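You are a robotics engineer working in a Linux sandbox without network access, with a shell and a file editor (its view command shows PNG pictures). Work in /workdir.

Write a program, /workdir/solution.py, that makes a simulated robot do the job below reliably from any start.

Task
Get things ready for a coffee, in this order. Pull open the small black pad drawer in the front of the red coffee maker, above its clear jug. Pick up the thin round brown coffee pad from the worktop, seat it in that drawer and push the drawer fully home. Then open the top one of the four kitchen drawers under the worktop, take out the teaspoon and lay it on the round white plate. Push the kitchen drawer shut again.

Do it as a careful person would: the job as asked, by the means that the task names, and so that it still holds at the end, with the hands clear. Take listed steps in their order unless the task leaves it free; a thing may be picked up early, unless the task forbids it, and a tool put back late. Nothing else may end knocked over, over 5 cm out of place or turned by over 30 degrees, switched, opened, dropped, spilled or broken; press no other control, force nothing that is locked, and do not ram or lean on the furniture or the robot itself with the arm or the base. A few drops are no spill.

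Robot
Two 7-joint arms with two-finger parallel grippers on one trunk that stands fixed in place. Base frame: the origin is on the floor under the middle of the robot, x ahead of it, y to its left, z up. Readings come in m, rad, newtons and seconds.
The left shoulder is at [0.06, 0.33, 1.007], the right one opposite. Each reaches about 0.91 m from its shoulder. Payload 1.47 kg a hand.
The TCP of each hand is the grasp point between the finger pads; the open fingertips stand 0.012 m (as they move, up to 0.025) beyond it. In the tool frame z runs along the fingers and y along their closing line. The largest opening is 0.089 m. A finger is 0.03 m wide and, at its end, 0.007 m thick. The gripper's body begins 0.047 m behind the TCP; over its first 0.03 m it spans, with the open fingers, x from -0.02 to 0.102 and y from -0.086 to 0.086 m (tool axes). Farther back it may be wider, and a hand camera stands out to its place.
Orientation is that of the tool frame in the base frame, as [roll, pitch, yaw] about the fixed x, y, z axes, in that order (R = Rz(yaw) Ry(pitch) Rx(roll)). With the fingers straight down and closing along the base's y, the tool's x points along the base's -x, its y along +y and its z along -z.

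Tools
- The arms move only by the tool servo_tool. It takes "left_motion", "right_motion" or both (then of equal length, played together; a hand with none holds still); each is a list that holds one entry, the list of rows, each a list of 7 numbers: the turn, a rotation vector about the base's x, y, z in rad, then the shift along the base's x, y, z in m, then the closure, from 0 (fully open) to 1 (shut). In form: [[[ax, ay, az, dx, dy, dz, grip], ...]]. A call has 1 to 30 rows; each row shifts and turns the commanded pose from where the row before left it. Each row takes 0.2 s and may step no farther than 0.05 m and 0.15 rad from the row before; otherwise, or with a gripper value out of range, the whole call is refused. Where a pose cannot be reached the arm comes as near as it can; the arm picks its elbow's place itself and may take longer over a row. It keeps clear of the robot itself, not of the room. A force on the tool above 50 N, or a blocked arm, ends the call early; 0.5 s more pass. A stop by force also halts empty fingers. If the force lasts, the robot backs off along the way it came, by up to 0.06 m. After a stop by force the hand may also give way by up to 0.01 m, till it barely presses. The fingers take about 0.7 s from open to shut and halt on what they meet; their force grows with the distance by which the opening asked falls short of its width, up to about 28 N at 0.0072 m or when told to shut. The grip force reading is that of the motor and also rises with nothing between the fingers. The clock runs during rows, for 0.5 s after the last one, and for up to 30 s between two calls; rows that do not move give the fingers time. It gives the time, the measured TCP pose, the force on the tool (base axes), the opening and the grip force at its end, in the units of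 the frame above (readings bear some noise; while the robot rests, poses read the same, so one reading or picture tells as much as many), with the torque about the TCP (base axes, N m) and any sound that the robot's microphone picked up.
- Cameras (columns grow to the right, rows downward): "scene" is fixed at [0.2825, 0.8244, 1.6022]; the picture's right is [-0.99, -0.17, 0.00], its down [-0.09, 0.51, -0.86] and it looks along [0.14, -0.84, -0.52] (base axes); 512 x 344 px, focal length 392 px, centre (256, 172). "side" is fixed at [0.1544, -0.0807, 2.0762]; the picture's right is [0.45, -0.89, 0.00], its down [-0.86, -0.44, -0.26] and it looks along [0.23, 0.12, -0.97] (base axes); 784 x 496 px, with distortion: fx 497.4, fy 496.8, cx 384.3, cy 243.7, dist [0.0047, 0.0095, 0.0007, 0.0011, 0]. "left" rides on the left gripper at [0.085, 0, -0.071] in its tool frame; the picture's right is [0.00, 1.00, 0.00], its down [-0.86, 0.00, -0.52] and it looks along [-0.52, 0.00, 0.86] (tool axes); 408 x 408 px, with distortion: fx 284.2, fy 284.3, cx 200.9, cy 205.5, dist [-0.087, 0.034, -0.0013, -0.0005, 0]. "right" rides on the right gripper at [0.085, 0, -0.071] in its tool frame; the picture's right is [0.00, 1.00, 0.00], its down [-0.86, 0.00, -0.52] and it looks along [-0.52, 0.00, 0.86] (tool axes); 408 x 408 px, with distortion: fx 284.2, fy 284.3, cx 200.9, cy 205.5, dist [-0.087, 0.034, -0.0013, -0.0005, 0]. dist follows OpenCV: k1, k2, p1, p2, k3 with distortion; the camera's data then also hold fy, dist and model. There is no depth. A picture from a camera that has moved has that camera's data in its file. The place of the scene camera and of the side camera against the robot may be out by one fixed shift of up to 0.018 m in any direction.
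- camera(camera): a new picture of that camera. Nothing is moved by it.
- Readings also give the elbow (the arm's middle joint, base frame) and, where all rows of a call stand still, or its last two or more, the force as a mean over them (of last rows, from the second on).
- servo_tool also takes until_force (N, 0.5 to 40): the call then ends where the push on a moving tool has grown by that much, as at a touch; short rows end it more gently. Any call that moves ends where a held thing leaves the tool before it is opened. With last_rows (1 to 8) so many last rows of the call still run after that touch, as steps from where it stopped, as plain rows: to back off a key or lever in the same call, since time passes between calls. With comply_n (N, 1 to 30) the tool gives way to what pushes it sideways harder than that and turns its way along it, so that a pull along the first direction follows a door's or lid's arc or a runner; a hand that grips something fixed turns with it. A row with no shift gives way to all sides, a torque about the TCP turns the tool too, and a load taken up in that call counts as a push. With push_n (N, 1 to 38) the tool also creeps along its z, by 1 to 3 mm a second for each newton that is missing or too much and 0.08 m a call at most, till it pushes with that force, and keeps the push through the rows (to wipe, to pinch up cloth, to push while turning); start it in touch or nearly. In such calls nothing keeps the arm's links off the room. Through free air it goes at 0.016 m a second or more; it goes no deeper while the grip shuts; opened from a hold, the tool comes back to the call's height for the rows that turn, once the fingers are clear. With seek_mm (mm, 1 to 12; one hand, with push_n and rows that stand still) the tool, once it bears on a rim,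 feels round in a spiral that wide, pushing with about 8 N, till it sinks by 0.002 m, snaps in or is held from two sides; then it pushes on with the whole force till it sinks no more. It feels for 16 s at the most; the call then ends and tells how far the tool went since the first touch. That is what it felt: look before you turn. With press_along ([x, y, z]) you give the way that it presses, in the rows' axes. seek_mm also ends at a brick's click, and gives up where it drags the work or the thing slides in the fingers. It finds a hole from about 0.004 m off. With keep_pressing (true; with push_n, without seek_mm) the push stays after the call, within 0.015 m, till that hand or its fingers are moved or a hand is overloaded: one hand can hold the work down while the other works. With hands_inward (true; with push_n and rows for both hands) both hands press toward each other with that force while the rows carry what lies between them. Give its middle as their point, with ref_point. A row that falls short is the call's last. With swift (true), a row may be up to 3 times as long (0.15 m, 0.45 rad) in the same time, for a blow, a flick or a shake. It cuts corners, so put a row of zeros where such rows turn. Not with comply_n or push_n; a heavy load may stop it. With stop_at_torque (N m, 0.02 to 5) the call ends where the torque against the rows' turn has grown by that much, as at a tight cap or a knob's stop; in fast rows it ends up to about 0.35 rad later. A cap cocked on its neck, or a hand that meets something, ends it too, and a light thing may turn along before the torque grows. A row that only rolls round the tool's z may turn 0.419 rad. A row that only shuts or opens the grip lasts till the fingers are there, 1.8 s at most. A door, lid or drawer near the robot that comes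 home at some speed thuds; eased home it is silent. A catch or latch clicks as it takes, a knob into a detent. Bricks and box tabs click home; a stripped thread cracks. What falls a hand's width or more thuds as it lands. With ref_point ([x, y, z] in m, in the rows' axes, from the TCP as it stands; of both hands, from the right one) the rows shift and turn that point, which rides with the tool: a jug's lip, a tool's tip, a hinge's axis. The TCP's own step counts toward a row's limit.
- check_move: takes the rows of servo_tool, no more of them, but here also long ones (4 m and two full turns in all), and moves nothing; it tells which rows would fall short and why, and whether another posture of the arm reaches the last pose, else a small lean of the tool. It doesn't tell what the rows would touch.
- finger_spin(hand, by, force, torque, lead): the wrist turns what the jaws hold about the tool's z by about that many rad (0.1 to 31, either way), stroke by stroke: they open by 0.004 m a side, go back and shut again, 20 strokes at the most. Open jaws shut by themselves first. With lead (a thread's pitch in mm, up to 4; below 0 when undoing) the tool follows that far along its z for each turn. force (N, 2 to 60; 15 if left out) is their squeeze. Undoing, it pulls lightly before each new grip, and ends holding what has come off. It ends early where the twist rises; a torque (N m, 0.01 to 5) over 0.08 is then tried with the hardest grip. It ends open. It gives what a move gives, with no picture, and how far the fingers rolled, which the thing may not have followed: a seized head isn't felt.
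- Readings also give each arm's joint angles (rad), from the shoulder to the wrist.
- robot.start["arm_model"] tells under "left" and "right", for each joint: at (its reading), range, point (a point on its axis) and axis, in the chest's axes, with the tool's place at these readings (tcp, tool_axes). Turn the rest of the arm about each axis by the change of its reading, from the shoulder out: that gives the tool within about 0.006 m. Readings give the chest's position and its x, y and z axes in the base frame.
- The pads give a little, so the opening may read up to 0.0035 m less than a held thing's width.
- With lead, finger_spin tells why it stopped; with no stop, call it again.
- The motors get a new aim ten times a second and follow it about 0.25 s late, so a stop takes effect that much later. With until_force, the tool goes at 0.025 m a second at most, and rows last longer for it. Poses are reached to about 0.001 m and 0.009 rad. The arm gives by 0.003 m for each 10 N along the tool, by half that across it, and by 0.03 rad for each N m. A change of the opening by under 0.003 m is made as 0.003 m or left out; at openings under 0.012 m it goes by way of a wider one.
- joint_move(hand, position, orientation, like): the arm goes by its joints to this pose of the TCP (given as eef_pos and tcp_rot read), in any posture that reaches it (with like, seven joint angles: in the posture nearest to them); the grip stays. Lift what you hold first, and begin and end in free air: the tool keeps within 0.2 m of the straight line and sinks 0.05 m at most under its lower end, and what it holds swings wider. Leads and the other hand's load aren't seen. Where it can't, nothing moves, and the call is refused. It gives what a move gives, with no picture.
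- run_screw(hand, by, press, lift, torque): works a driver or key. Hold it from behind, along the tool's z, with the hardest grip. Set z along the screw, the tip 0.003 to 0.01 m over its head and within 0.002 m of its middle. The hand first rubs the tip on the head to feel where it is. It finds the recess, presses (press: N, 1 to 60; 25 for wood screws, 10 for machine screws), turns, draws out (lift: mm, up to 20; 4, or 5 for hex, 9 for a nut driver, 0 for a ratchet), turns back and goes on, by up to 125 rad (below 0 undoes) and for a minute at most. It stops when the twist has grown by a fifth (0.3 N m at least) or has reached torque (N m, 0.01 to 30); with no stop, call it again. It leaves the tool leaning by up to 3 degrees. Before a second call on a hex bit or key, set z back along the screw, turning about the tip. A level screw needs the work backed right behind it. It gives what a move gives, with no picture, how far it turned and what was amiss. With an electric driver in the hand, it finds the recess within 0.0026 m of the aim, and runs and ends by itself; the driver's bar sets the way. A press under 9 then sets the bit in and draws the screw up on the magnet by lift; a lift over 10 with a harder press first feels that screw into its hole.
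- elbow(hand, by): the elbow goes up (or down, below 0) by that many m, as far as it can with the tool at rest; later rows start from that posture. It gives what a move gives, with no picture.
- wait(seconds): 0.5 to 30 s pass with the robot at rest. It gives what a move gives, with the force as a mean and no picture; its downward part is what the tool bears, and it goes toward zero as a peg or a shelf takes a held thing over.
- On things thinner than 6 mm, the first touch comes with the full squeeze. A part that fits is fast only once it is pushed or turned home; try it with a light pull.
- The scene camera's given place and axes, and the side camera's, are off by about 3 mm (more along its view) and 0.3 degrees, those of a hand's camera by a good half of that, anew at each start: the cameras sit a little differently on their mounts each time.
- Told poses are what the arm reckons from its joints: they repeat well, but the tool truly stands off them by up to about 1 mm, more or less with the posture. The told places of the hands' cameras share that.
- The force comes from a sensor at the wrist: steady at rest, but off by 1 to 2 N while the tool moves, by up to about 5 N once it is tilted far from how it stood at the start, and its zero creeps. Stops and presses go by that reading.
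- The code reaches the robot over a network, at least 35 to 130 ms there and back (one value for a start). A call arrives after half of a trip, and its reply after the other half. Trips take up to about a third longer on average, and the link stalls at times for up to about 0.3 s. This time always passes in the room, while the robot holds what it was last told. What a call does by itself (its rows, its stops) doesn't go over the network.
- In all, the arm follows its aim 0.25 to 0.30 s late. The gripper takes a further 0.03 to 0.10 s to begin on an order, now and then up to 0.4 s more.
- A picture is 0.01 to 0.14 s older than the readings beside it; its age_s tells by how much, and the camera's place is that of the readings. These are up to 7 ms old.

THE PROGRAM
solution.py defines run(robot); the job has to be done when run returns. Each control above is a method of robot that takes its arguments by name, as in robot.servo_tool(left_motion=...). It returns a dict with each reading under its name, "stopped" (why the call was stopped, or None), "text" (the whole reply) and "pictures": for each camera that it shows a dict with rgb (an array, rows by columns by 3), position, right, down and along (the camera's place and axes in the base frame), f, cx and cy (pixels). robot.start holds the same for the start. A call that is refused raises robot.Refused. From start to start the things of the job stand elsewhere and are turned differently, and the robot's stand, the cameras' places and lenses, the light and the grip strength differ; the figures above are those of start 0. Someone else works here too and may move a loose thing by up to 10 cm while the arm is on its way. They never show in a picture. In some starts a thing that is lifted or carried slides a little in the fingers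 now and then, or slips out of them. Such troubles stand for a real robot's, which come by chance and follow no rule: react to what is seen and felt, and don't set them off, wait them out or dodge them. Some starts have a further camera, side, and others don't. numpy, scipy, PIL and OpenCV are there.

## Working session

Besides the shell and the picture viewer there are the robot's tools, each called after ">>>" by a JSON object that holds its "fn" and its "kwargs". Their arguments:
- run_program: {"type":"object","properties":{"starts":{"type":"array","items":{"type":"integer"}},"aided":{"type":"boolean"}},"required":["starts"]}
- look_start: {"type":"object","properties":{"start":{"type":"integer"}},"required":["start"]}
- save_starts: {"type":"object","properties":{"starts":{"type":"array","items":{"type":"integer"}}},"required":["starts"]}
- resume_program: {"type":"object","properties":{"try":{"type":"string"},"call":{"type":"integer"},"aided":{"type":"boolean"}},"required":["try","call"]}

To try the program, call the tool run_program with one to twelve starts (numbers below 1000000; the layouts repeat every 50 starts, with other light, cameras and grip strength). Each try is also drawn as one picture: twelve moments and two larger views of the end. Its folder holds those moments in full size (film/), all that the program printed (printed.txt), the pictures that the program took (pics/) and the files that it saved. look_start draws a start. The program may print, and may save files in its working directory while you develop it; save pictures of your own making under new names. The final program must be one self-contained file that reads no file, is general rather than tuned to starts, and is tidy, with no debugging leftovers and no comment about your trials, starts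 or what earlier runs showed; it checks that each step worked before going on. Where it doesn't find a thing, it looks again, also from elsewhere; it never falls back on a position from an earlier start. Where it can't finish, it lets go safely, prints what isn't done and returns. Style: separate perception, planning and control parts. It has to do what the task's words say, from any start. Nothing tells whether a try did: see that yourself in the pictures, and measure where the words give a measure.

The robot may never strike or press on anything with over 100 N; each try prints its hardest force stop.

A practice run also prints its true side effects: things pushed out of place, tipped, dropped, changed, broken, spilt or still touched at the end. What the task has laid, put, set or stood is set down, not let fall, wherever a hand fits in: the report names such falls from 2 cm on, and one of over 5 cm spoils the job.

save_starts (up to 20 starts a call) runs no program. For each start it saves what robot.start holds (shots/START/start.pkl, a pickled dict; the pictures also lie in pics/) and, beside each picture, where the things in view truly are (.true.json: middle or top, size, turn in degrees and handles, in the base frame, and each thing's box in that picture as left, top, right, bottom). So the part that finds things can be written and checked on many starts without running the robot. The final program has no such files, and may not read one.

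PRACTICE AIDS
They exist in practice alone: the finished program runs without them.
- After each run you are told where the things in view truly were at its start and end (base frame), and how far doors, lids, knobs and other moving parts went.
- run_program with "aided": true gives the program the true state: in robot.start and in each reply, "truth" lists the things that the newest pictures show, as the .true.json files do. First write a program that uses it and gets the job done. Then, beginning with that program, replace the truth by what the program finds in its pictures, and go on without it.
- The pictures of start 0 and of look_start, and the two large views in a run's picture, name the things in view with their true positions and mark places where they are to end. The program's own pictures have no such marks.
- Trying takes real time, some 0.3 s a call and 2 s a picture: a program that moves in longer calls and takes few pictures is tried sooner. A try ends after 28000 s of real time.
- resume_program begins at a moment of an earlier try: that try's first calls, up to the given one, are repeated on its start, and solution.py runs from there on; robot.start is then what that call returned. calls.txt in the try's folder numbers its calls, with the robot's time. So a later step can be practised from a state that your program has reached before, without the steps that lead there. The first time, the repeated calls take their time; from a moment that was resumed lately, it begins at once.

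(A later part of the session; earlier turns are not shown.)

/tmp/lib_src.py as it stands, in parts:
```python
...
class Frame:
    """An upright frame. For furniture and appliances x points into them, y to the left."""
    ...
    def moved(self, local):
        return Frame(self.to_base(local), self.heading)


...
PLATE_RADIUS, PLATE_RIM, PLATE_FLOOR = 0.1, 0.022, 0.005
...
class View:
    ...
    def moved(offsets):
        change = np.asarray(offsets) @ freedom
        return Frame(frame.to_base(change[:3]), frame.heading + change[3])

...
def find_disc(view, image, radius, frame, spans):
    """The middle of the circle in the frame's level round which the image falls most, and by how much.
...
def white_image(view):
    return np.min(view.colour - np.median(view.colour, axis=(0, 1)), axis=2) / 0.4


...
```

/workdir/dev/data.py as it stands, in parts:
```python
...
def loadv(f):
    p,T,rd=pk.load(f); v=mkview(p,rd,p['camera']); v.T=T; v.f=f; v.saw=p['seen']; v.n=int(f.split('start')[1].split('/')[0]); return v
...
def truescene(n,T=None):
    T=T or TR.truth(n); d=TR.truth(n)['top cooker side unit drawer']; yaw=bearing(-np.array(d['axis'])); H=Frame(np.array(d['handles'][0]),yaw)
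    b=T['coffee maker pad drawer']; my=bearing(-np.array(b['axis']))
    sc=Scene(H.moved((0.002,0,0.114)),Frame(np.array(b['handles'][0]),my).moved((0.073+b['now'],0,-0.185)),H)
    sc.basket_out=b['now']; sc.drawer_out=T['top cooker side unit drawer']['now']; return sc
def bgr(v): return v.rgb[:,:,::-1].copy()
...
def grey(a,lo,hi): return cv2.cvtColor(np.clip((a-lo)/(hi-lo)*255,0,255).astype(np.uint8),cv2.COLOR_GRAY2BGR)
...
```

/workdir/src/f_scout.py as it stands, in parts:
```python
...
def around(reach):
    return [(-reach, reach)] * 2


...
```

>>> {"fn": "run_program", "kwargs": {"starts": [1242,191591,879792,184390,324159,308554,190670,517518,827862,747616,24208,461596], "aided": true}}

```text
start 1242: the program ran to its end; ended at 434 s after 245 calls; force stops 0; side effects: none; picture: runs/068_start1242/film.png
truly, at the start (base frame, m): coffee maker pad drawer middle [0.714, -0.05, 1.09], slid to -0.0 (shut 0.0, open 0.115); coffee pad middle [0.505, 0.082, 0.915], turned 50.0 degrees; coffee basket top [0.725, -0.05, 1.083], turned -90.0 degrees; top cooker side unit drawer middle [0.675, 0.143, 0.778], slid to 0.0 (shut 0.0, open 0.475); plate 2h top [0.55, -0.22, 0.915], turned 0.0 degrees; coffee pad dish middle [0.55, 0.2, 0.922], turned -90.0 degrees
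truly, at the end (base frame, m): coffee maker pad drawer middle [0.713, -0.049, 1.09], slid to 0.0 (shut 0.0, open 0.115); coffee pad middle [0.725, -0.046, 1.089], turned 98.0 degrees; top cooker side unit drawer middle [0.675, 0.143, 0.778], slid to 0.0 (shut 0.0, open 0.475); teaspoon middle [0.554, -0.22, 0.926], turned -178.0 degrees; plate 2h top [0.549, -0.22, 0.915], turned 0.0 degrees
truly, parts that move: coffee maker pad drawer slides from 0 (shut) to 115 (open) mm: -0 at the start, -0 to 110.8 on the way, 0 at the end; top cooker side unit drawer slides from 0 (shut) to 475 (open) mm: 0 at the start, 0 to 297.2 on the way, 0 at the end; egg boiler switch turns from -10 (shut) to 10 (open) degrees: -10 at the start, -10 to -10 on the way, -10 at the end; coffee maker switch turns from -10 (shut) to 10 (open) degrees: -10 at the start, -10 to -10 on the way, -10 at the end; coffee maker socket switch turns from -10 (shut) to 10 (open) degrees: 10 at the start, 10 to 10 on the way, 10 at the end; toaster browning dial turns from 0 (shut) to 250 (open) degrees: 100 at the start, 100 to 100 on the way, 100 at the end; second cooker side unit drawer slides from 0 (shut) to 475 (open) mm: 0 at the start, 0 to 0 on the way, 0 at the end; toaster lever slides from 0 (shut) to 76 (open) mm: -0 at the start, -0 to -0 on the way, -0 at the end
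undone []

start 191591: the program ran to its end; ended at 362 s after 213 calls; force stops 0; side effects: none; picture: runs/068_start191591/film.png
truly, at the start (base frame, m): coffee maker pad drawer middle [0.814, -0.1, 1.09], slid to -0.0 (shut 0.0, open 0.115); coffee pad middle [0.586, 0.016, 0.915], turned 85.0 degrees; coffee basket top [0.825, -0.1, 1.083], turned -90.0 degrees; top cooker side unit drawer middle [0.775, 0.093, 0.778], slid to 0.0 (shut 0.0, open 0.475); plate 2h top [0.615, -0.362, 0.915], turned 178.0 degrees
truly, at the end (base frame, m): coffee maker pad drawer middle [0.814, -0.1, 1.09], slid to 0.0 (shut 0.0, open 0.115); coffee pad middle [0.824, -0.1, 1.089], turned 84.0 degrees; top cooker side unit drawer middle [0.775, 0.093, 0.778], slid to 0.0 (shut 0.0, open 0.475); teaspoon middle [0.611, -0.357, 0.926], turned -74.0 degrees; plate 2h top [0.615, -0.362, 0.915], turned 178.0 degrees
truly, parts that move: coffee maker pad drawer slides from 0 (shut) to 115 (open) mm: -0 at the start, -0 to 109.8 on the way, 0 at the end; top cooker side unit drawer slides from 0 (shut) to 475 (open) mm: 0 at the start, 0 to 398.4 on the way, 0 at the end; coffee maker switch turns from -10 (shut) to 10 (open) degrees: -10 at the start, -10 to -10 on the way, -10 at the end; coffee maker socket switch turns from -10 (shut) to 10 (open) degrees: 10 at the start, 10 to 10 on the way, 10 at the end; toaster browning dial turns from 0 (shut) to 250 (open) degrees: 100 at the start, 100 to 100 on the way, 100 at the end; toaster cancel button slides from 0 (shut) to 2 (open) mm: -0 at the start, -0 to -0 on the way, -0 at the end; toaster lever slides from 0 (shut) to 76 (open) mm: -0 at the start, -0 to -0 on the way, -0 at the end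; egg boiler switch turns from -10 (shut) to 10 (open) degrees: -10 at the start, -10 to -10 on the way, -10 at the end
undone []

start 879792: the program ran to its end; ended at 595 s after 307 calls; force stops 0; side effects: none; picture: runs/068_start879792/film.png
truly, at the start (base frame, m): coffee maker pad drawer middle [0.714, -0.05, 1.09], slid to -0.0 (shut 0.0, open 0.115); coffee pad middle [0.505, 0.082, 0.915], turned 50.0 degrees; top cooker side unit drawer middle [0.675, 0.143, 0.778], slid to 0.0 (shut 0.0, open 0.475); plate 2h top [0.55, -0.22, 0.915], turned 0.0 degrees; coffee pad dish middle [0.55, 0.2, 0.922], turned -90.0 degrees
truly, at the end (base frame, m): coffee maker pad drawer middle [0.714, -0.049, 1.09], slid to 0.0 (shut 0.0, open 0.115); coffee pad middle [0.727, -0.048, 1.089], turned -18.0 degrees; top cooker side unit drawer middle [0.675, 0.143, 0.778], slid to 0.0 (shut 0.0, open 0.475); teaspoon middle [0.549, -0.217, 0.923], turned -113.0 degrees; plate 2h top [0.549, -0.22, 0.915], turned 0.0 degrees
truly, parts that move: coffee maker pad drawer slides from 0 (shut) to 115 (open) mm: -0 at the start, -0 to 111.4 on the way, 0 at the end; top cooker side unit drawer slides from 0 (shut) to 475 (open) mm: 0 at the start, 0 to 299.5 on the way, 0 at the end; egg boiler switch turns from -10 (shut) to 10 (open) degrees: -10 at the start, -10 to -10 on the way, -10 at the end; coffee maker switch turns from -10 (shut) to 10 (open) degrees: -10 at the start, -10 to -10 on the way, -10 at the end; toaster browning dial turns from 0 (shut) to 250 (open) degrees: 100 at the start, 100 to 100 on the way, 100 at the end; toaster lever slides from 0 (shut) to 76 (open) mm: -0 at the start, -0 to -0 on the way, -0 at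 the end; coffee maker socket switch turns from -10 (shut) to 10 (open) degrees: 10 at the start, 10 to 10 on the way, 10 at the end; second cooker side unit drawer slides from 0 (shut) to 475 (open) mm: 0 at the start, 0 to 0 on the way, 0 at the end
Trying to lay the teaspoon on the plate: the teaspoon did not come up.
Trying to lay the teaspoon on the plate: the teaspoon did not come up.
undone []

start 184390: the program ran to its end; ended at 526 s after 280 calls; force stops 0; side effects: none; picture: runs/068_start184390/film.png
truly, at the start (base frame, m): coffee maker pad drawer middle [0.787, 0.222, 1.09], slid to -0.0 (shut 0.0, open 0.115); coffee pad middle [0.532, 0.156, 0.915], turned 139.0 degrees; coffee basket top [0.796, 0.23, 1.083], turned -45.0 degrees; top cooker side unit drawer middle [0.624, 0.331, 0.778], slid to 0.0 (shut 0.0, open 0.475); plate 2h top [0.774, -0.047, 0.915], turned -52.0 degrees; coffee pad dish middle [0.495, 0.283, 0.922], turned -45.0 degrees; toaster browning dial middle [0.44, 0.468, 0.948], turned to 100.0 degrees (shut 0.0, open 250.0)
truly, at the end (base frame, m): coffee maker pad drawer middle [0.787, 0.222, 1.09], slid to 0.0 (shut 0.0, open 0.115); coffee pad middle [0.795, 0.229, 1.089], turned 93.0 degrees; coffee basket top [0.795, 0.23, 1.083], turned -45.0 degrees; top cooker side unit drawer middle [0.624, 0.331, 0.778], slid to 0.0 (shut 0.0, open 0.475); teaspoon middle [0.762, -0.046, 0.926], turned 56.0 degrees; plate 2h top [0.774, -0.047, 0.915], turned -52.0 degrees; kettle lid middle [0.25, 0.838, 1.125], turned to -0.0 degrees (shut 0.0, open 82.0); kettle middle [0.231, 0.858, 1.024], turned 135.0 degrees; toaster lever middle [0.496, 0.566, 1.036], slid to -0.0 (shut 0.0, open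 0.076); mug middle [-0.01, 0.787, 0.956], turned -15.0 degrees; kettle base middle [0.253, 0.836, 0.921], turned 135.0 degrees; toaster browning dial middle [0.44, 0.468, 0.948], turned to 100.0 degrees (shut 0.0, open 250.0); toaster middle [0.518, 0.588, 1.005], turned -45.0 degrees
truly, parts that move: coffee maker pad drawer slides from 0 (shut) to 115 (open) mm: -0 at the start, -0 to 109.4 on the way, 0 at the end; top cooker side unit drawer slides from 0 (shut) to 475 (open) mm: 0 at the start, 0 to 155.3 on the way, 0 at the end; toaster browning dial turns from 0 (shut) to 250 (open) degrees: 100 at the start, 100 to 100 on the way, 100 at the end; toaster lever slides from 0 (shut) to 76 (open) mm: -0 at the start, -0 to -0 on the way, -0 at the end; toaster cancel button slides from 0 (shut) to 2 (open) mm: -0 at the start, -0 to -0 on the way, -0 at the end; kettle lid turns from 0 (shut) to 82 (open) degrees: -0 at the start, -0 to -0 on the way, -0 at the end; coffee maker switch turns from -10 (shut) to 10 (open) degrees: -10 at the start, -10 to -10 on the way, -10 at the end; coffee maker socket switch turns from -10 (shut) to 10 (open) degrees: 10 at the start, 10 to 10 on the way, 10 at the end
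Trying to lay the teaspoon on the plate: the teaspoon did not come up.
undone []

start 324159: the program ran to its end; ended at 358 s after 209 calls; force stops 0; side effects: none; picture: runs/068_start324159/film.png
truly, at the start (base frame, m): coffee maker pad drawer middle [0.814, -0.1, 1.09], slid to -0.0 (shut 0.0, open 0.115); coffee pad middle [0.604, 0.04, 0.915], turned 12.0 degrees; coffee basket top [0.825, -0.1, 1.083], turned -90.0 degrees; top cooker side unit drawer middle [0.775, 0.093, 0.778], slid to 0.0 (shut 0.0, open 0.475); plate 2h top [0.65, -0.27, 0.915], turned 0.0 degrees
truly, at the end (base frame, m): coffee maker pad drawer middle [0.814, -0.099, 1.09], slid to 0.0 (shut 0.0, open 0.115); coffee pad middle [0.823, -0.095, 1.089], turned -57.0 degrees; top cooker side unit drawer middle [0.775, 0.093, 0.778], slid to -0.0 (shut 0.0, open 0.475); teaspoon middle [0.649, -0.271, 0.927], turned 125.0 degrees; plate 2h top [0.649, -0.27, 0.915], turned 0.0 degrees
truly, parts that move: coffee maker pad drawer slides from 0 (shut) to 115 (open) mm: -0 at the start, -0 to 109.1 on the way, 0 at the end; top cooker side unit drawer slides from 0 (shut) to 475 (open) mm: 0 at the start, 0 to 398 on the way, -0 at the end; toaster browning dial turns from 0 (shut) to 250 (open) degrees: 100 at the start, 100 to 100 on the way, 100 at the end; toaster lever slides from 0 (shut) to 76 (open) mm: -0 at the start, -0 to -0 on the way, -0 at the end; coffee maker switch turns from -10 (shut) to 10 (open) degrees: -10 at the start, -10 to -10 on the way, -10 at the end; coffee maker socket switch turns from -10 (shut) to 10 (open) degrees: 10 at the start, 10 to 10 on the way, 10 at the end; second cooker side unit drawer slides from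 0 (shut) to 475 (open) mm: 0 at the start, 0 to 0 on the way, 0 at the end; third cooker side unit drawer slides from 0 (shut) to 475 (open) mm: 0 at the start, 0 to 0 on the way, 0 at the end
undone []

start 308554: the program ran to its end; ended at 339 s after 207 calls; force stops 0; side effects: none; picture: runs/068_start308554/film.png
truly, at the start (base frame, m): coffee maker pad drawer middle [0.54, -0.54, 1.09], slid to -0.0 (shut 0.0, open 0.115); coffee pad middle [0.518, -0.359, 0.915], turned -34.0 degrees; top cooker side unit drawer middle [0.649, -0.376, 0.778], slid to 0.0 (shut 0.0, open 0.475); plate 2h top [0.325, -0.487, 0.915], turned 52.0 degrees
truly, at the end (base frame, m): coffee maker pad drawer middle [0.539, -0.541, 1.09], slid to 0.0 (shut 0.0, open 0.115); coffee pad middle [0.546, -0.55, 1.089], turned -13.0 degrees; top cooker side unit drawer middle [0.649, -0.376, 0.778], slid to 0.0 (shut 0.0, open 0.475); teaspoon middle [0.322, -0.49, 0.926], turned 46.0 degrees; plate 2h top [0.325, -0.487, 0.915], turned 52.0 degrees; egg boiler switch middle [0.165, -0.819, 0.943], turned to -10.0 degrees (shut -10.0, open 10.0); egg boiler lid middle [0.233, -0.898, 1.023], turned -135.0 degrees; plate middle [0.325, -0.487, 0.921], turned 52.0 degrees; coffee maker switch middle [0.414, -0.613, 0.943], turned to -10.0 degrees (shut -10.0, open 10.0); coffee maker tank middle [0.493, -0.689, 1.01], turned -135.0 degrees; egg boiler middle [0.218, -0.882, 0.945], turned -135.0 degrees
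truly, parts that move: coffee maker pad drawer slides from 0 (shut) to 115 (open) mm: -0 at the start, -0 to 111.5 on the way, 0 at the end; top cooker side unit drawer slides from 0 (shut) to 475 (open) mm: 0 at the start, 0 to 190.9 on the way, 0 at the end; coffee maker switch turns from -10 (shut) to 10 (open) degrees: -10 at the start, -10 to -10 on the way, -10 at the end; coffee maker socket switch turns from -10 (shut) to 10 (open) degrees: 10 at the start, 10 to 10 on the way, 10 at the end; toaster browning dial turns from 0 (shut) to 250 (open) degrees: 100 at the start, 100 to 100 on the way, 100 at the end; toaster lever slides from 0 (shut) to 76 (open) mm: -0 at the start, -0 to -0 on the way, -0 at the end; toaster cancel button slides from 0 (shut) to 2 (open) mm: -0 at the start, -0 to -0 on the way, -0 at the end; second cooker side unit drawer slides from 0 (shut) to 475 (open) mm: 0 at the start, 0 to 0 on the way, 0 at the end
undone []

start 190670: the program ran to its end; ended at 371 s after 211 calls; force stops 0; side effects: none; picture: runs/068_start190670/film.png
truly, at the start (base frame, m): coffee maker pad drawer middle [0.764, -0.1, 1.09], slid to -0.0 (shut 0.0, open 0.115); coffee pad middle [0.606, 0.01, 0.915], turned 1.0 degrees; coffee basket top [0.775, -0.1, 1.083], turned -90.0 degrees; top cooker side unit drawer middle [0.725, 0.093, 0.778], slid to 0.0 (shut 0.0, open 0.475); plate 2h top [0.6, -0.27, 0.915], turned 0.0 degrees
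truly, at the end (base frame, m): coffee maker pad drawer middle [0.764, -0.1, 1.09], slid to 0.0 (shut 0.0, open 0.115); coffee pad middle [0.777, -0.101, 1.089], turned 3.0 degrees; top cooker side unit drawer middle [0.725, 0.093, 0.778], slid to 0.0 (shut 0.0, open 0.475); teaspoon middle [0.599, -0.267, 0.927], turned -150.0 degrees; plate 2h top [0.6, -0.27, 0.915], turned 0.0 degrees
truly, parts that move: coffee maker pad drawer slides from 0 (shut) to 115 (open) mm: -0 at the start, -0 to 110.9 on the way, 0 at the end; top cooker side unit drawer slides from 0 (shut) to 475 (open) mm: 0 at the start, 0 to 347.8 on the way, 0 at the end; egg boiler switch turns from -10 (shut) to 10 (open) degrees: -10 at the start, -10 to -10 on the way, -10 at the end; coffee maker switch turns from -10 (shut) to 10 (open) degrees: -10 at the start, -10 to -10 on the way, -10 at the end; coffee maker socket switch turns from -10 (shut) to 10 (open) degrees: 10 at the start, 10 to 10 on the way, 10 at the end; toaster browning dial turns from 0 (shut) to 250 (open) degrees: 100 at the start, 100 to 100 on the way, 100 at the end; second cooker side unit drawer slides from 0 (shut) to 475 (open) mm: 0 at the start, 0 to 0 on the way, 0 at the end; toaster lever slides from 0 (shut) to 76 (open) mm: -0 at the start, -0 to -0 on the way, -0 at the end
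undone []

start 517518: the program ran to its end; ended at 396 s after 219 calls; force stops 0; side effects: none; picture: runs/068_start517518/film.png
truly, at the start (base frame, m): coffee maker pad drawer middle [0.764, 0.0, 1.09], slid to -0.0 (shut 0.0, open 0.115); coffee pad middle [0.554, 0.129, 0.915], turned 71.0 degrees; coffee basket top [0.775, 0.0, 1.083], turned -90.0 degrees; top cooker side unit drawer middle [0.725, 0.193, 0.778], slid to 0.0 (shut 0.0, open 0.475); plate 2h top [0.574, -0.233, 0.915], turned 5.0 degrees
truly, at the end (base frame, m): coffee maker pad drawer middle [0.764, 0.0, 1.09], slid to 0.0 (shut 0.0, open 0.115); coffee pad middle [0.774, 0.002, 1.089], turned 116.0 degrees; top cooker side unit drawer middle [0.725, 0.193, 0.778], slid to 0.0 (shut 0.0, open 0.475); teaspoon middle [0.574, -0.232, 0.926], turned -129.0 degrees; plate 2h top [0.574, -0.233, 0.915], turned 5.0 degrees
truly, parts that move: coffee maker pad drawer slides from 0 (shut) to 115 (open) mm: -0 at the start, -0 to 110.3 on the way, 0 at the end; top cooker side unit drawer slides from 0 (shut) to 475 (open) mm: 0 at the start, 0 to 349.1 on the way, 0 at the end; egg boiler switch turns from -10 (shut) to 10 (open) degrees: -10 at the start, -10 to -10 on the way, -10 at the end; coffee maker switch turns from -10 (shut) to 10 (open) degrees: -10 at the start, -10 to -10 on the way, -10 at the end; toaster browning dial turns from 0 (shut) to 250 (open) degrees: 100 at the start, 100 to 100 on the way, 100 at the end; toaster cancel button slides from 0 (shut) to 2 (open) mm: -0 at the start, -0 to -0 on the way, -0 at the end; toaster lever slides from 0 (shut) to 76 (open) mm: -0 at the start, -0 to -0 on the way, -0 at the end; coffee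 maker socket switch turns from -10 (shut) to 10 (open) degrees: 10 at the start, 10 to 10 on the way, 10 at the end
undone []

start 827862: the program ran to its end; ended at 919 s after 808 calls; force stops 0; side effects: none; picture: runs/068_start827862/film.png
truly, at the start (base frame, m): coffee maker pad drawer middle [0.764, -0.05, 1.09], slid to -0.0 (shut 0.0, open 0.115); coffee pad middle [0.577, 0.082, 0.915], turned 28.0 degrees; coffee basket top [0.775, -0.05, 1.083], turned -90.0 degrees; top cooker side unit drawer middle [0.725, 0.143, 0.778], slid to 0.0 (shut 0.0, open 0.475); plate 2h top [0.567, -0.293, 0.915], turned -175.0 degrees
truly, at the end (base frame, m): coffee maker pad drawer middle [0.764, -0.05, 1.09], slid to 0.0 (shut 0.0, open 0.115); top cooker side unit drawer middle [0.725, 0.143, 0.778], slid to 0.0 (shut 0.0, open 0.475); teaspoon middle [0.564, -0.297, 0.926], turned 74.0 degrees; plate 2h top [0.567, -0.293, 0.915], turned -174.0 degrees
truly, parts that move: coffee maker pad drawer slides from 0 (shut) to 115 (open) mm: -0 at the start, -0 to 109.6 on the way, 0 at the end; top cooker side unit drawer slides from 0 (shut) to 475 (open) mm: 0 at the start, 0 to 347.5 on the way, 0 at the end; egg boiler switch turns from -10 (shut) to 10 (open) degrees: -10 at the start, -10 to -10 on the way, -10 at the end; coffee maker switch turns from -10 (shut) to 10 (open) degrees: -10 at the start, -10 to -10 on the way, -10 at the end; coffee maker socket switch turns from -10 (shut) to 10 (open) degrees: 10 at the start, 10 to 10 on the way, 10 at the end; toaster browning dial turns from 0 (shut) to 250 (open) degrees: 100 at the start, 100 to 100 on the way, 100 at the end; second cooker side unit drawer slides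 from 0 (shut) to 475 (open) mm: 0 at the start, 0 to 0 on the way, 0 at the end; toaster lever slides from 0 (shut) to 76 (open) mm: -0 at the start, -0 to -0 on the way, -0 at the end
Trying to lay the teaspoon on the plate: the plate is nowhere to be seen.
Trying to lay the teaspoon on the plate: the plate is nowhere to be seen.
Trying to lay the teaspoon on the plate: the plate is nowhere to be seen.
Trying to lay the teaspoon on the plate: the plate is nowhere to be seen.
undone []

start 747616: the program ran to its end; ended at 409 s after 237 calls; force stops 0; side effects: none; picture: runs/068_start747616/film.png
truly, at the start (base frame, m): coffee maker pad drawer middle [0.764, -0.05, 1.09], slid to -0.0 (shut 0.0, open 0.115); coffee pad middle [0.519, 0.085, 0.915], turned 168.0 degrees; coffee basket top [0.775, -0.05, 1.083], turned -90.0 degrees; top cooker side unit drawer middle [0.725, 0.143, 0.778], slid to 0.0 (shut 0.0, open 0.475); plate 2h top [0.6, -0.22, 0.915], turned 0.0 degrees
truly, at the end (base frame, m): coffee maker pad drawer middle [0.764, -0.05, 1.09], slid to 0.0 (shut 0.0, open 0.115); coffee pad middle [0.773, -0.047, 1.089], turned 123.0 degrees; top cooker side unit drawer middle [0.725, 0.143, 0.778], slid to 0.0 (shut 0.0, open 0.475); teaspoon middle [0.597, -0.213, 0.926], turned -13.0 degrees; plate 2h top [0.6, -0.22, 0.915], turned 0.0 degrees
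truly, parts that move: coffee maker pad drawer slides from 0 (shut) to 115 (open) mm: -0 at the start, -0 to 110.7 on the way, 0 at the end; top cooker side unit drawer slides from 0 (shut) to 475 (open) mm: 0 at the start, 0 to 350.4 on the way, 0 at the end; coffee maker switch turns from -10 (shut) to 10 (open) degrees: -10 at the start, -10 to -10 on the way, -10 at the end; coffee maker socket switch turns from -10 (shut) to 10 (open) degrees: 10 at the start, 10 to 10 on the way, 10 at the end; toaster browning dial turns from 0 (shut) to 250 (open) degrees: 100 at the start, 100 to 100 on the way, 100 at the end; second cooker side unit drawer slides from 0 (shut) to 475 (open) mm: 0 at the start, 0 to 0 on the way, 0 at the end; toaster lever slides from 0 (shut) to 76 (open) mm: -0 at the start, -0 to -0 on the way, -0 at the end; third cooker side unit drawer slides from 0 (shut) to 475 (open) mm: 0 at the start, 0 to 0 on the way, 0 at the end
undone []

start 24208: the program ran to its end; ended at 362 s after 214 calls; force stops 0; side effects: none; picture: runs/068_start24208/film.png
truly, at the start (base frame, m): coffee maker pad drawer middle [0.714, -0.05, 1.09], slid to -0.0 (shut 0.0, open 0.115); coffee pad middle [0.486, 0.077, 0.915], turned 127.0 degrees; coffee basket top [0.725, -0.05, 1.083], turned -90.0 degrees; top cooker side unit drawer middle [0.675, 0.143, 0.778], slid to 0.0 (shut 0.0, open 0.475); plate 2h top [0.507, -0.19, 0.915], turned 87.0 degrees; plate middle [0.507, -0.19, 0.921], turned 87.0 degrees; coffee pad dish middle [0.55, 0.2, 0.922], turned -90.0 degrees
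truly, at the end (base frame, m): coffee maker pad drawer middle [0.713, -0.05, 1.09], slid to 0.0 (shut 0.0, open 0.115); coffee pad middle [0.726, -0.046, 1.089], turned 81.0 degrees; top cooker side unit drawer middle [0.675, 0.143, 0.778], slid to 0.0 (shut 0.0, open 0.475); teaspoon middle [0.504, -0.187, 0.926], turned -43.0 degrees; plate 2h top [0.507, -0.19, 0.915], turned 87.0 degrees
truly, parts that move: coffee maker pad drawer slides from 0 (shut) to 115 (open) mm: -0 at the start, -0 to 110.3 on the way, 0 at the end; top cooker side unit drawer slides from 0 (shut) to 475 (open) mm: 0 at the start, 0 to 299.3 on the way, 0 at the end; egg boiler switch turns from -10 (shut) to 10 (open) degrees: -10 at the start, -10 to -10 on the way, -10 at the end; coffee maker switch turns from -10 (shut) to 10 (open) degrees: -10 at the start, -10 to -10 on the way, -10 at the end; toaster browning dial turns from 0 (shut) to 250 (open) degrees: 100 at the start, 100 to 100 on the way, 100 at the end; toaster lever slides from 0 (shut) to 76 (open) mm: -0 at the start, -0 to -0 on the way, -0 at the end; coffee maker socket switch turns from -10 (shut) to 10 (open) degrees: 10 at the start, 10 to 10 on the way, 10 at the end; second cooker side unit drawer slides from 0 (shut) to 475 (open) mm: 0 at the start, 0 to 0 on the way, 0 at the end
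undone []

start 461596: the program ran to its end; ended at 182 s after 133 calls; force stops 0; side effects: none; picture: runs/068_start461596/film.png
truly, at the start (base frame, m): coffee maker pad drawer middle [0.469, -0.61, 1.09], slid to -0.0 (shut 0.0, open 0.115); coffee pad middle [0.451, -0.428, 0.915], turned -54.0 degrees; coffee basket top [0.478, -0.619, 1.083], turned -135.0 degrees; top cooker side unit drawer middle [0.578, -0.447, 0.778], slid to 0.0 (shut 0.0, open 0.475); plate 2h top [0.221, -0.587, 0.915], turned -135.0 degrees
truly, at the end (base frame, m): coffee maker pad drawer middle [0.47, -0.611, 1.09], slid to 0.0 (shut 0.0, open 0.115); coffee pad middle [0.477, -0.617, 1.089], turned -34.0 degrees; coffee basket top [0.478, -0.619, 1.083], turned -135.0 degrees; top cooker side unit drawer middle [0.578, -0.447, 0.778], slid to 0.0 (shut 0.0, open 0.475); plate 2h top [0.221, -0.587, 0.915], turned -135.0 degrees; plate middle [0.221, -0.587, 0.921], turned -135.0 degrees; coffee maker switch middle [0.344, -0.682, 0.943], turned to -10.0 degrees (shut -10.0, open 10.0); coffee maker tank middle [0.423, -0.759, 1.01], turned -135.0 degrees; coffee jug middle [0.463, -0.604, 0.992], turned -135.0 degrees; coffee maker middle [0.459, -0.68, 1.035], turned -135.0 degrees; egg boiler switch middle [0.095, -0.889, 0.943], turned to -10.0 degrees (shut -10.0, open 10.0); egg boiler lid middle [0.163, -0.969, 1.023], turned -135.0 degrees
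truly, parts that move: coffee maker pad drawer slides from 0 (shut) to 115 (open) mm: -0 at the start, -0 to 112.3 on the way, 0 at the end; top cooker side unit drawer slides from 0 (shut) to 475 (open) mm: 0 at the start, 0 to 91.2 on the way, 0 at the end; coffee maker switch turns from -10 (shut) to 10 (open) degrees: -10 at the start, -10 to -10 on the way, -10 at the end; egg boiler switch turns from -10 (shut) to 10 (open) degrees: -10 at the start, -10 to -10 on the way, -10 at the end; coffee maker socket switch turns from -10 (shut) to 10 (open) degrees: 10 at the start, 10 to 10 on the way, 10 at the end; toaster browning dial turns from 0 (shut) to 250 (open) degrees: 100 at the start, 100 to 100 on the way, 100 at the end; toaster cancel button slides from 0 (shut) to 2 (open) mm: -0 at the start, -0 to -0 on the way, -0 at the end; toaster lever slides from 0 (shut) to 76 (open) mm: -0 at the start, -0 to -0 on the way, -0 at the end
Trying to lay the teaspoon on the plate: the drawer meets the robot's stand before a hand fits in.
undone ['lay the teaspoon on the plate']
```

```bash
cd /workdir && grep -nE "view|PLATE|STEP lay|  !" runs/068_start827862/log.txt | sed -n '14,90p' | cut -c1-100 | paste - - - | cut -c1-220
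```

```text
53:   view 14_handleviews.pkl right	68:STEP lay the teaspoon on the plate 1 t 166.3	69:   view 15_plate.pkl left
70:   view 16_plate.pkl left	71:   view 17_plate.pkl left	72:   view 18_plate.pkl left
73:   view 19_surveys.pkl scene	74:   view 20_surveys.pkl side	76:   view 21_surveys.pkl right
77:   view 22_surveys.pkl left	78:   view 23_plate.pkl left	79:   view 24_plate.pkl left
80:   view 25_plate.pkl left	81:   view 26_surveys.pkl scene	82:   view 27_surveys.pkl side
83:   view 28_surveys.pkl left	84:   view 29_surveys.pkl right	85:   view 30_surveys.pkl right
86:   view 31_plate.pkl left	87:   view 32_plate.pkl left	88:   view 33_plate.pkl left
89:   view 34_plate.pkl left	90:  ! plate the plate is nowhere to be seen	92:STEP lay the teaspoon on the plate 2 t 256.2
93:   view 35_plate.pkl left	94:   view 36_plate.pkl left	95:   view 37_plate.pkl left
96:   view 38_plate.pkl left	97:   view 39_surveys.pkl scene	98:   view 40_surveys.pkl side
99:   view 41_surveys.pkl right	100:   view 42_surveys.pkl left	101:   view 43_plate.pkl left
102:   view 44_plate.pkl left	103:   view 45_plate.pkl left	104:   view 46_surveys.pkl scene
105:   view 47_surveys.pkl side	106:   view 48_surveys.pkl left	107:   view 49_surveys.pkl right
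108:   view 50_surveys.pkl right	109:   view 51_plate.pkl left	110:   view 52_plate.pkl left
111:   view 53_plate.pkl left	112:   view 54_plate.pkl left	113:  ! plate the plate is nowhere to be seen
115:STEP lay the teaspoon on the plate 3 t 341.7	116:   view 55_plate.pkl left	117:   view 56_plate.pkl left
118:   view 57_plate.pkl left	119:   view 58_plate.pkl left	120:   view 59_surveys.pkl scene
121:   view 60_surveys.pkl side	122:   view 61_surveys.pkl right	123:   view 62_surveys.pkl left
124:   view 63_plate.pkl left	125:   view 64_plate.pkl left	126:   view 65_plate.pkl left
127:   view 66_surveys.pkl scene	128:   view 67_surveys.pkl side	129:   view 68_surveys.pkl left
130:   view 69_surveys.pkl right	131:   view 70_surveys.pkl right	132:   view 71_plate.pkl left
133:   view 72_plate.pkl left	134:   view 73_plate.pkl left	135:   view 74_plate.pkl left
136:  ! plate the plate is nowhere to be seen	138:STEP lay the teaspoon on the plate 4 t 415.2	139:   view 75_plate.pkl left
140:   view 76_plate.pkl left	141:   view 77_plate.pkl left	142:   view 78_plate.pkl left
143:   view 79_surveys.pkl scene	144:   view 80_surveys.pkl side	145:   view 81_surveys.pkl right
146:   view 82_surveys.pkl left	147:   view 83_plate.pkl left	
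```

```bash
cd /workdir && cat > dev/t_x.py <<'E'
from data import *
fs=sorted(glob.glob('/workdir/runs/068_start827862/*_plate.pkl'),key=lambda f:int(f.split('/')[-1].split('_')[0]))
ims=[];ws=[]
for f in fs:
    v=loadv(f); top=np.array(v.T['plate 2h']['top']); sc=truescene(v.n%50)
    w=Frame(np.append(top[:2],sc.kitchen.origin[2]),sc.kitchen.heading).moved((0,0,PLATE_RIM))
    m,fall=find_disc(v,white_image(v),PLATE_RADIUS,w,around(0.14))
    print(f[-13:-10],v.cam,np.round(1000*(m-top)[:2]),round(fall,2),round(np.mean(v.rgb.min(2)>=250),3),end=' | ')
for f in [fs[0],fs[1],fs[-1]]:
    v=loadv(f); ims.append(bgr(v)); ws.append(grey(white_image(v)*v.open,-1,2))
cv2.imwrite('/workdir/view/below.png',np.vstack([np.hstack(ims),np.hstack(ws)]))
E
cd dev; python3 t_x.py; cat ../src/e_control.py
```

```text
/15 left [0. 3.] 0.62 0.029 | /16 left [0. 3.] 0.62 0.026 | /17 left [0. 3.] 0.64 0.001 | /18 left [0. 3.] 0.64 0.016 | /23 left [0. 3.] 0.61 0.008 | /24 left [0. 3.] 0.6 0.06 | /25 left [0. 3.] 0.63 0.0 | /31 left [0. 3.] 0.61 0.031 | /32 left [0. 3.] 0.62 0.012 | /33 left [0. 3.] 0.6 0.031 | /34 left [0. 3.] 0.6 0.03 | /35 left [0. 3.] 0.61 0.0 | /36 left [0. 3.] 0.62 0.0 | /37 left [0. 3.] 0.62 0.0 | /38 left [0. 3.] 0.63 0.005 | /43 left [0. 3.] 0.62 0.0 | /44 left [0. 3.] 0.62 0.033 | /45 left [0. 3.] 0.62 0.014 | /51 left [0. 3.] 0.63 0.008 | /52 left [0. 3.] 0.63 0.0 | /53 left [0. 3.] 0.62 0.006 | /54 left [0. 3.] 0.61 0.004 | /55 left [0. 3.] 0.63 0.0 | /56 left [0. 3.] 0.63 0.0 | /57 left [0. 3.] 0.61 0.002 | /58 left [0. 3.] 0.63 0.001 | /63 left [0. 3.] 0.61 0.004 | /64 left [0. 3.] 0.61 0.006 | /65 left [0. 3.] 0.62 0.0 | /71 left [0. 3.] 0.61 0.043 | /72 left [0. 3.] 0.63 0.007 | /73 left [0. 3.] 0.6 0.044 | /74 left [0. 3.] 0.63 0.001 | /75 left [0. 3.]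 0.64 0.011 | /76 left [0. 3.] 0.63 0.016 | /77 left [0. 3.] 0.6 0.007 | /78 left [0. 3.] 0.64 0.004 | /83 left [0. 3.] 0.61 0.026 | /84 left [0. 3.] 0.61 0.0 | /85 left [0. 3.] 0.62 0.001 | /91 left [0. 3.] 0.62 0.021 | /92 left [0. 3.] 0.62 0.019 | /93 left [0. 3.] 0.62 0.015 | /94 left [0. 3.] 0.63 0.006 | /95 left [0. 3.] 0.61 0.025 | /96 left [0. 3.] 0.62 0.031 | /97 left [0. 3.] 0.62 0.002 | /98 left [0. 3.] 0.62 0.009 | 103 left [0. 3.] 0.61 0.001 | 104 left [0. 3.] 0.6 0.006 | 105 left [0. 3.] 0.62 0.0 | 111 right [0. 0.] 0.87 0.021 | 116 left [0. 3.] 0.61 0.0 | 117 left [0. 3.] 0.61 0.001 | 118 left [0. 3.] 0.62 0.002 | 119 left [0. 3.] 0.61 0.001 | 120 left [0. 3.] 0.62 0.002 | 125 left [0. 3.] 0.62 0.013 | 126 left [0. 3.] 0.62 0.0 | 127 left [0. 3.] 0.61 0.057 | 133 left [0. 3.] 0.63 0.002 | 134 left [0. 3.] 0.65 0.0 | 135 left [0. 3.] 0.61 0.025 | 136 left [0. 3.] 0.61 0.031 | 137 left [0. 3.] 0.64 0.009 | 138 left [0. 3.] 0.62 0.023 | 139 left [0. 3.] 0.63 0.002 | 140 left [0. 3.] 0.62 0.001 | 141 left [0. 3.] 0.62 0.001 | 146 left [0. 3.] 0.62 0.0 | 147 left [0. 3.] 0.6 0.001 | 148 left [0. 3.] 0.63 0.0 | 154 right [0. 0.] 0.82 0.065 | 156 right [0. 0.] 0.85 0.054 | # ======================================================================================
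# Control: moving the arms and reading the sensors
# ======================================================================================

class Arms:
    """The robot's controls, in terms of poses."""
    FAST, SLOW, CREEP = 0.035, 0.012, 0.002  # length of a row
    STICK = 0.041  # length of the rows at whose reversal steel just stays put in a drawer
    STROKE = 0.025  # the farthest that it slides at one reversal
    GIVE = 0.00015  # how far the arm springs for each newton

    def __init__(self, robot, chains):
        self.robot, self.chains, self.readings = robot, chains, robot.start
        self.closure = {hand: float(np.clip(1 - self.width(hand) / FULL_OPENING, 0, 1)) for hand in HANDS}

    def pose(self, hand):
        return Pose(np.array(self.readings[hand + "_eef_pos"]),
                    Rotation.from_euler("xyz", self.readings[hand + "_tcp_rot"]).as_matrix())

    def joints(self):
        return {hand: np.array(self.readings[hand + "_joint angles"]) for hand in HANDS}

    def width(self, hand):
        return self.readings[hand + "_width"]

    def force(self, hand):
        return np.array(self.readings[hand + "_ft_force"])

    def view(self, camera):
        return self.seen(camera, self.robot.camera(camera=camera)["pictures"][camera])

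    def view_from(self, hand, pose):
        self.go(hand, pose)
        return self.view(hand)

    def seen(self, camera, picture):
        return View(picture, self.pose(camera), self.width(camera)) if camera in HANDS else View(picture)

    def encoded(self, hand, rows):
        return [[*map(float, twist), *map(float, shift), self.closure[hand]] for twist, shift in rows]

    def reaches(self, hand, poses):
        """Whether the robot's own check finds the poses in reach, one after the other."""
        poses = [self.pose(hand), *poses[:-1][::1 + len(poses) // 30], poses[-1]]
        rows = [here.gap_to(there)[::-1] for here, there in zip(poses, poses[1:])]
        return "fall short" not in self.robot.check_move(**{hand + "_motion": [self.encoded(hand, rows)]})["text"]

    def play(self, hand, rows, **limits):
        """Play rows of (turn, shift); tells whether all of them ran."""
        rows = self.encoded(hand, rows)
        for first in range(0, len(rows), 30):
            try:
                self.readings = self.robot.servo_tool(**{hand + "_motion": [rows[first:first + 30]]}, **limits)
            except self.robot.Refused as refusal:
                raise Trouble(f"the {hand} arm refused a move: {refusal}") from refusal
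            if self.readings["stopped"]:
                return False
        return True

    def line(self, hand, *poses, step=FAST, **limits):
        """Move through the poses in straight lines; tells whether nothing stopped the move."""
        rows, here = [], self.pose(hand)
        for pose in poses:
            shift, twist = here.gap_to(pose)
            count = 1 + int(max(np.linalg.norm(shift) / step, np.linalg.norm(twist) / 0.12))
            rows += [(twist / count, shift / count)] * count
            here = pose
        return self.play(hand, rows, **limits)

    def go(self, hand, *poses, step=FAST, width=None):
        """Move through free air, and make sure of arriving."""
        if width is not None and abs(width - self.width(hand)) > 0.002:
            self.set_width(hand, width)
        for leg in (poses, poses[-1:], poses[-1:]):
            if not self.line(hand, *leg, step=step):
                raise Trouble(f"the {hand} arm was stopped: {self.readings['stopped']}")
            shift, twist = self.pose(hand).gap_to(poses[-1])
            if np.linalg.norm(shift) < 0.003 and np.linalg.norm(twist) < 0.03:
                return
        if np.linalg.norm(shift) > 0.01 or np.linalg.norm(twist) > 0.08:
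            raise Trouble(f"the {hand} arm fell short of its aim")

    def feel(self, hand, offset, force, step=CREEP):
        """Shift the tool until it meets that force; tells whether it did."""
        return not self.line(hand, self.pose(hand).shifted(offset), step=step, until_force=force)

    def wedge(self, hand, height):
        """Ease the tool down a tight gap towards that height, giving way to the gap's sides."""
        for force in (4, 4, 7, 7):
            pose = self.pose(hand)
            self.line(hand, pose.shifted((height - pose.position[2]) * UP), step=0.001, until_force=force, comply_n=1)

    def drag(self, hand, way):
        """Come down on what lies under the fingers, and slide it along the way under a light push."""
        if not self.feel(hand, -0.065 * UP, 2.5, step=0.003):
            raise Trouble("the fingers found nothing to slide")
        self.line(hand, self.pose(hand), push_n=3, press_along=(-UP).tolist())
        self.line(hand, self.pose(hand).shifted(way), step=0.003, push_n=3, press_along=(-UP).tolist())

    def set_width(self, hand, width):
        """Open or shut the fingers; gives the opening they came to."""
        self.closure[hand] = float(np.clip(1 - width / FULL_OPENING, 0, 1))
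        self.play(hand, [(np.zeros(3), np.zeros(3))])
        return self.width(hand)

    def clamp(self, hand):
        """Shut the fingers on something that stands fast, and give way to it; gives its width."""
        before = self.force(hand)
        self.set_width(hand, 0.0)
        self.play(hand, [(np.zeros(3), self.GIVE * (self.force(hand) - before))])
        return self.width(hand)

    def holding(self, hand):
        lost = "left the tool" in (self.readings["stopped"] or "")
        return self.closure[hand] == 1 and self.width(hand) > 0.0012 and not lost

    def slide(self, hand, way):
        self.line(hand, self.pose(hand).shifted(way), step=0.007)

    def slide_to_touch(self, hand, way):
        """Slide what the hand holds nearly all the way, and on by feel till it touches something."""
        margin = 0.012 * way / np.linalg.norm(way)
        self.slide(hand, way - margin)
        self.feel(hand, 2 * margin, 8, step=0.001)

    def slide_home(self, hand, way, forces):
        """Ease what the hand holds to its stop at the end of the way, with the least of the forces that does it."""
        home, along = self.pose(hand).shifted(way), way / np.linalg.norm(way)
        if np.linalg.norm(way) > 0.02:
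            self.line(hand, home.shifted(-0.012 * along), step=0.005, until_force=forces[-1])
        for force in forces:
            felt = not self.line(hand, home.shifted(0.012 * along), step=0.001, until_force=force)
            if (home.position - self.pose(hand).position) @ along < 0.006:
                self.line(hand, self.pose(hand).shifted(0.003 * felt * along), step=0.001)
                return

    def jog(self, hand, way, shift, back):
        """Rock a drawer to and fro on the way, so that what lies loose in it slides back along the way by the shift.

        Each stroke starts and ends softly and turns briskly; only the turn makes things slide. At the end
        the motion back(hand, way) returns the drawer to where it was."""
        start, along = self.pose(hand), way / np.linalg.norm(way)
        strokes = max(1, round(abs(shift) / self.STROKE))
        row = np.sign(shift) * (self.STICK + 0.77 * min(abs(shift) / strokes, self.STROKE))
        self.slide(hand, way if shift > 0 else 0.05 * way)
        self.play(hand, [(np.zeros(3), share * row * along) for share in (-0.5, -1, 1, 0.5, 0)] * strokes, swift=True)
        back(hand, start.position - self.pose(hand).position)

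    def travel(self, hand, route):
        """Follow a route of postures in short stages; tells whether the arm kept to it."""
        for goal in route:
            start = self.joints()[hand]
            stages = 1 + int(np.max(np.abs(goal - start) * [1, 1, 1, 1, 0.8, 0.8, 0.4]) / 0.8)
            for posture in np.linspace(start, goal, stages + 1)[1:]:
                tool = self.chains[hand].forward(posture)[0]
                try:
                    self.readings = self.robot.joint_move(
                        hand=hand, position=tool.position.tolist(), like=posture.tolist(),
                        orientation=Rotation.from_matrix(tool.axes).as_euler("xyz").tolist())
                except self.robot.Refused:
                    return False
                if self.readings["stopped"]:
                    raise Trouble(f"the {hand} arm was stopped on its way: {self.readings['stopped']}")
                if np.abs(self.joints()[hand] - posture).max() > 0.4:
                    return False
        return True


class Mover:
    """Brings one hand at a time to its work, while the other waits at the side."""

    def __init__(self, robot, scene):
        self.scene, self.planner = scene, Planner(robot.start)
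        self.arms = Arms(robot, self.planner.chains)
        self.mounts = {hand: self.mount(robot.start["pictures"][hand], self.arms.pose(hand)) for hand in HANDS}
        self.dazzled = {hand for hand in HANDS if washed_out(robot.start["pictures"][hand])}

    @staticmethod
    def mount(picture, tool):
        """The pose of a hand's camera in its tool frame."""
        axes = np.column_stack([picture["right"], picture["down"], picture["along"]])
        return Pose((picture["position"] - tool.position) @ tool.axes, tool.axes.T @ axes)

    def arrive(self, hand, posture):
        """Travel to the posture, by a new route if the arm does not keep to the first."""
        for attempt in range(3):
            route = self.planner.route(hand, posture, self.arms.width(hand), self.scene.obstacles(travelling=True),
                                       self.arms.joints(), roundabout=attempt > 0)
            if route is None:
                return False
            if self.arms.travel(hand, route):
                return True
        return False

    def park(self, hand):
        if hand in self.planner.parked and np.abs(self.arms.joints()[hand] - self.planner.parked[hand]).max() < 0.1:
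            return
        options = parking_options(hand, self.planner.chains[hand].shoulder)
        for _, posture in self.planner.ranked(options, self.scene.obstacles(travelling=True), self.arms.joints())[:8]:
            if self.arrive(hand, posture):
                self.planner.parked[hand] = self.arms.joints()[hand]
                return
        raise Trouble(f"the {hand} arm finds no way to the side")

    def park_both(self):
        for hand in HANDS:
            self.park(hand)

    def begin(self, options, obstacles=None):
        """Go to the first pose of the best option and give that option, or None if none works."""
        ranked = self.planner.ranked(options, obstacles or self.scene.obstacles(), self.arms.joints())
        for option, posture in ranked[:12]:
            self.park(other_than(option.hand))
            if self.arrive(option.hand, posture) and self.arms.reaches(option.hand, option.poses):
                self.arms.go(option.hand, option.poses[0], width=option.width)
                return option
        return None

    def view(self, target, eyes):
        """A hand camera's view of the target, or None if no hand gets to one of the eyes.

        A camera whose pictures are washed out is the last resort."""
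        options = [replace(option, penalty=option.penalty + 20 * (option.hand in self.dazzled))
                   for option in viewing_options(self.mounts, target, eyes, self.scene.kitchen.heading)]
        option = self.begin(options, self.scene.obstacles(travelling=True))
        return self.arms.view(option.hand) if option else None
```

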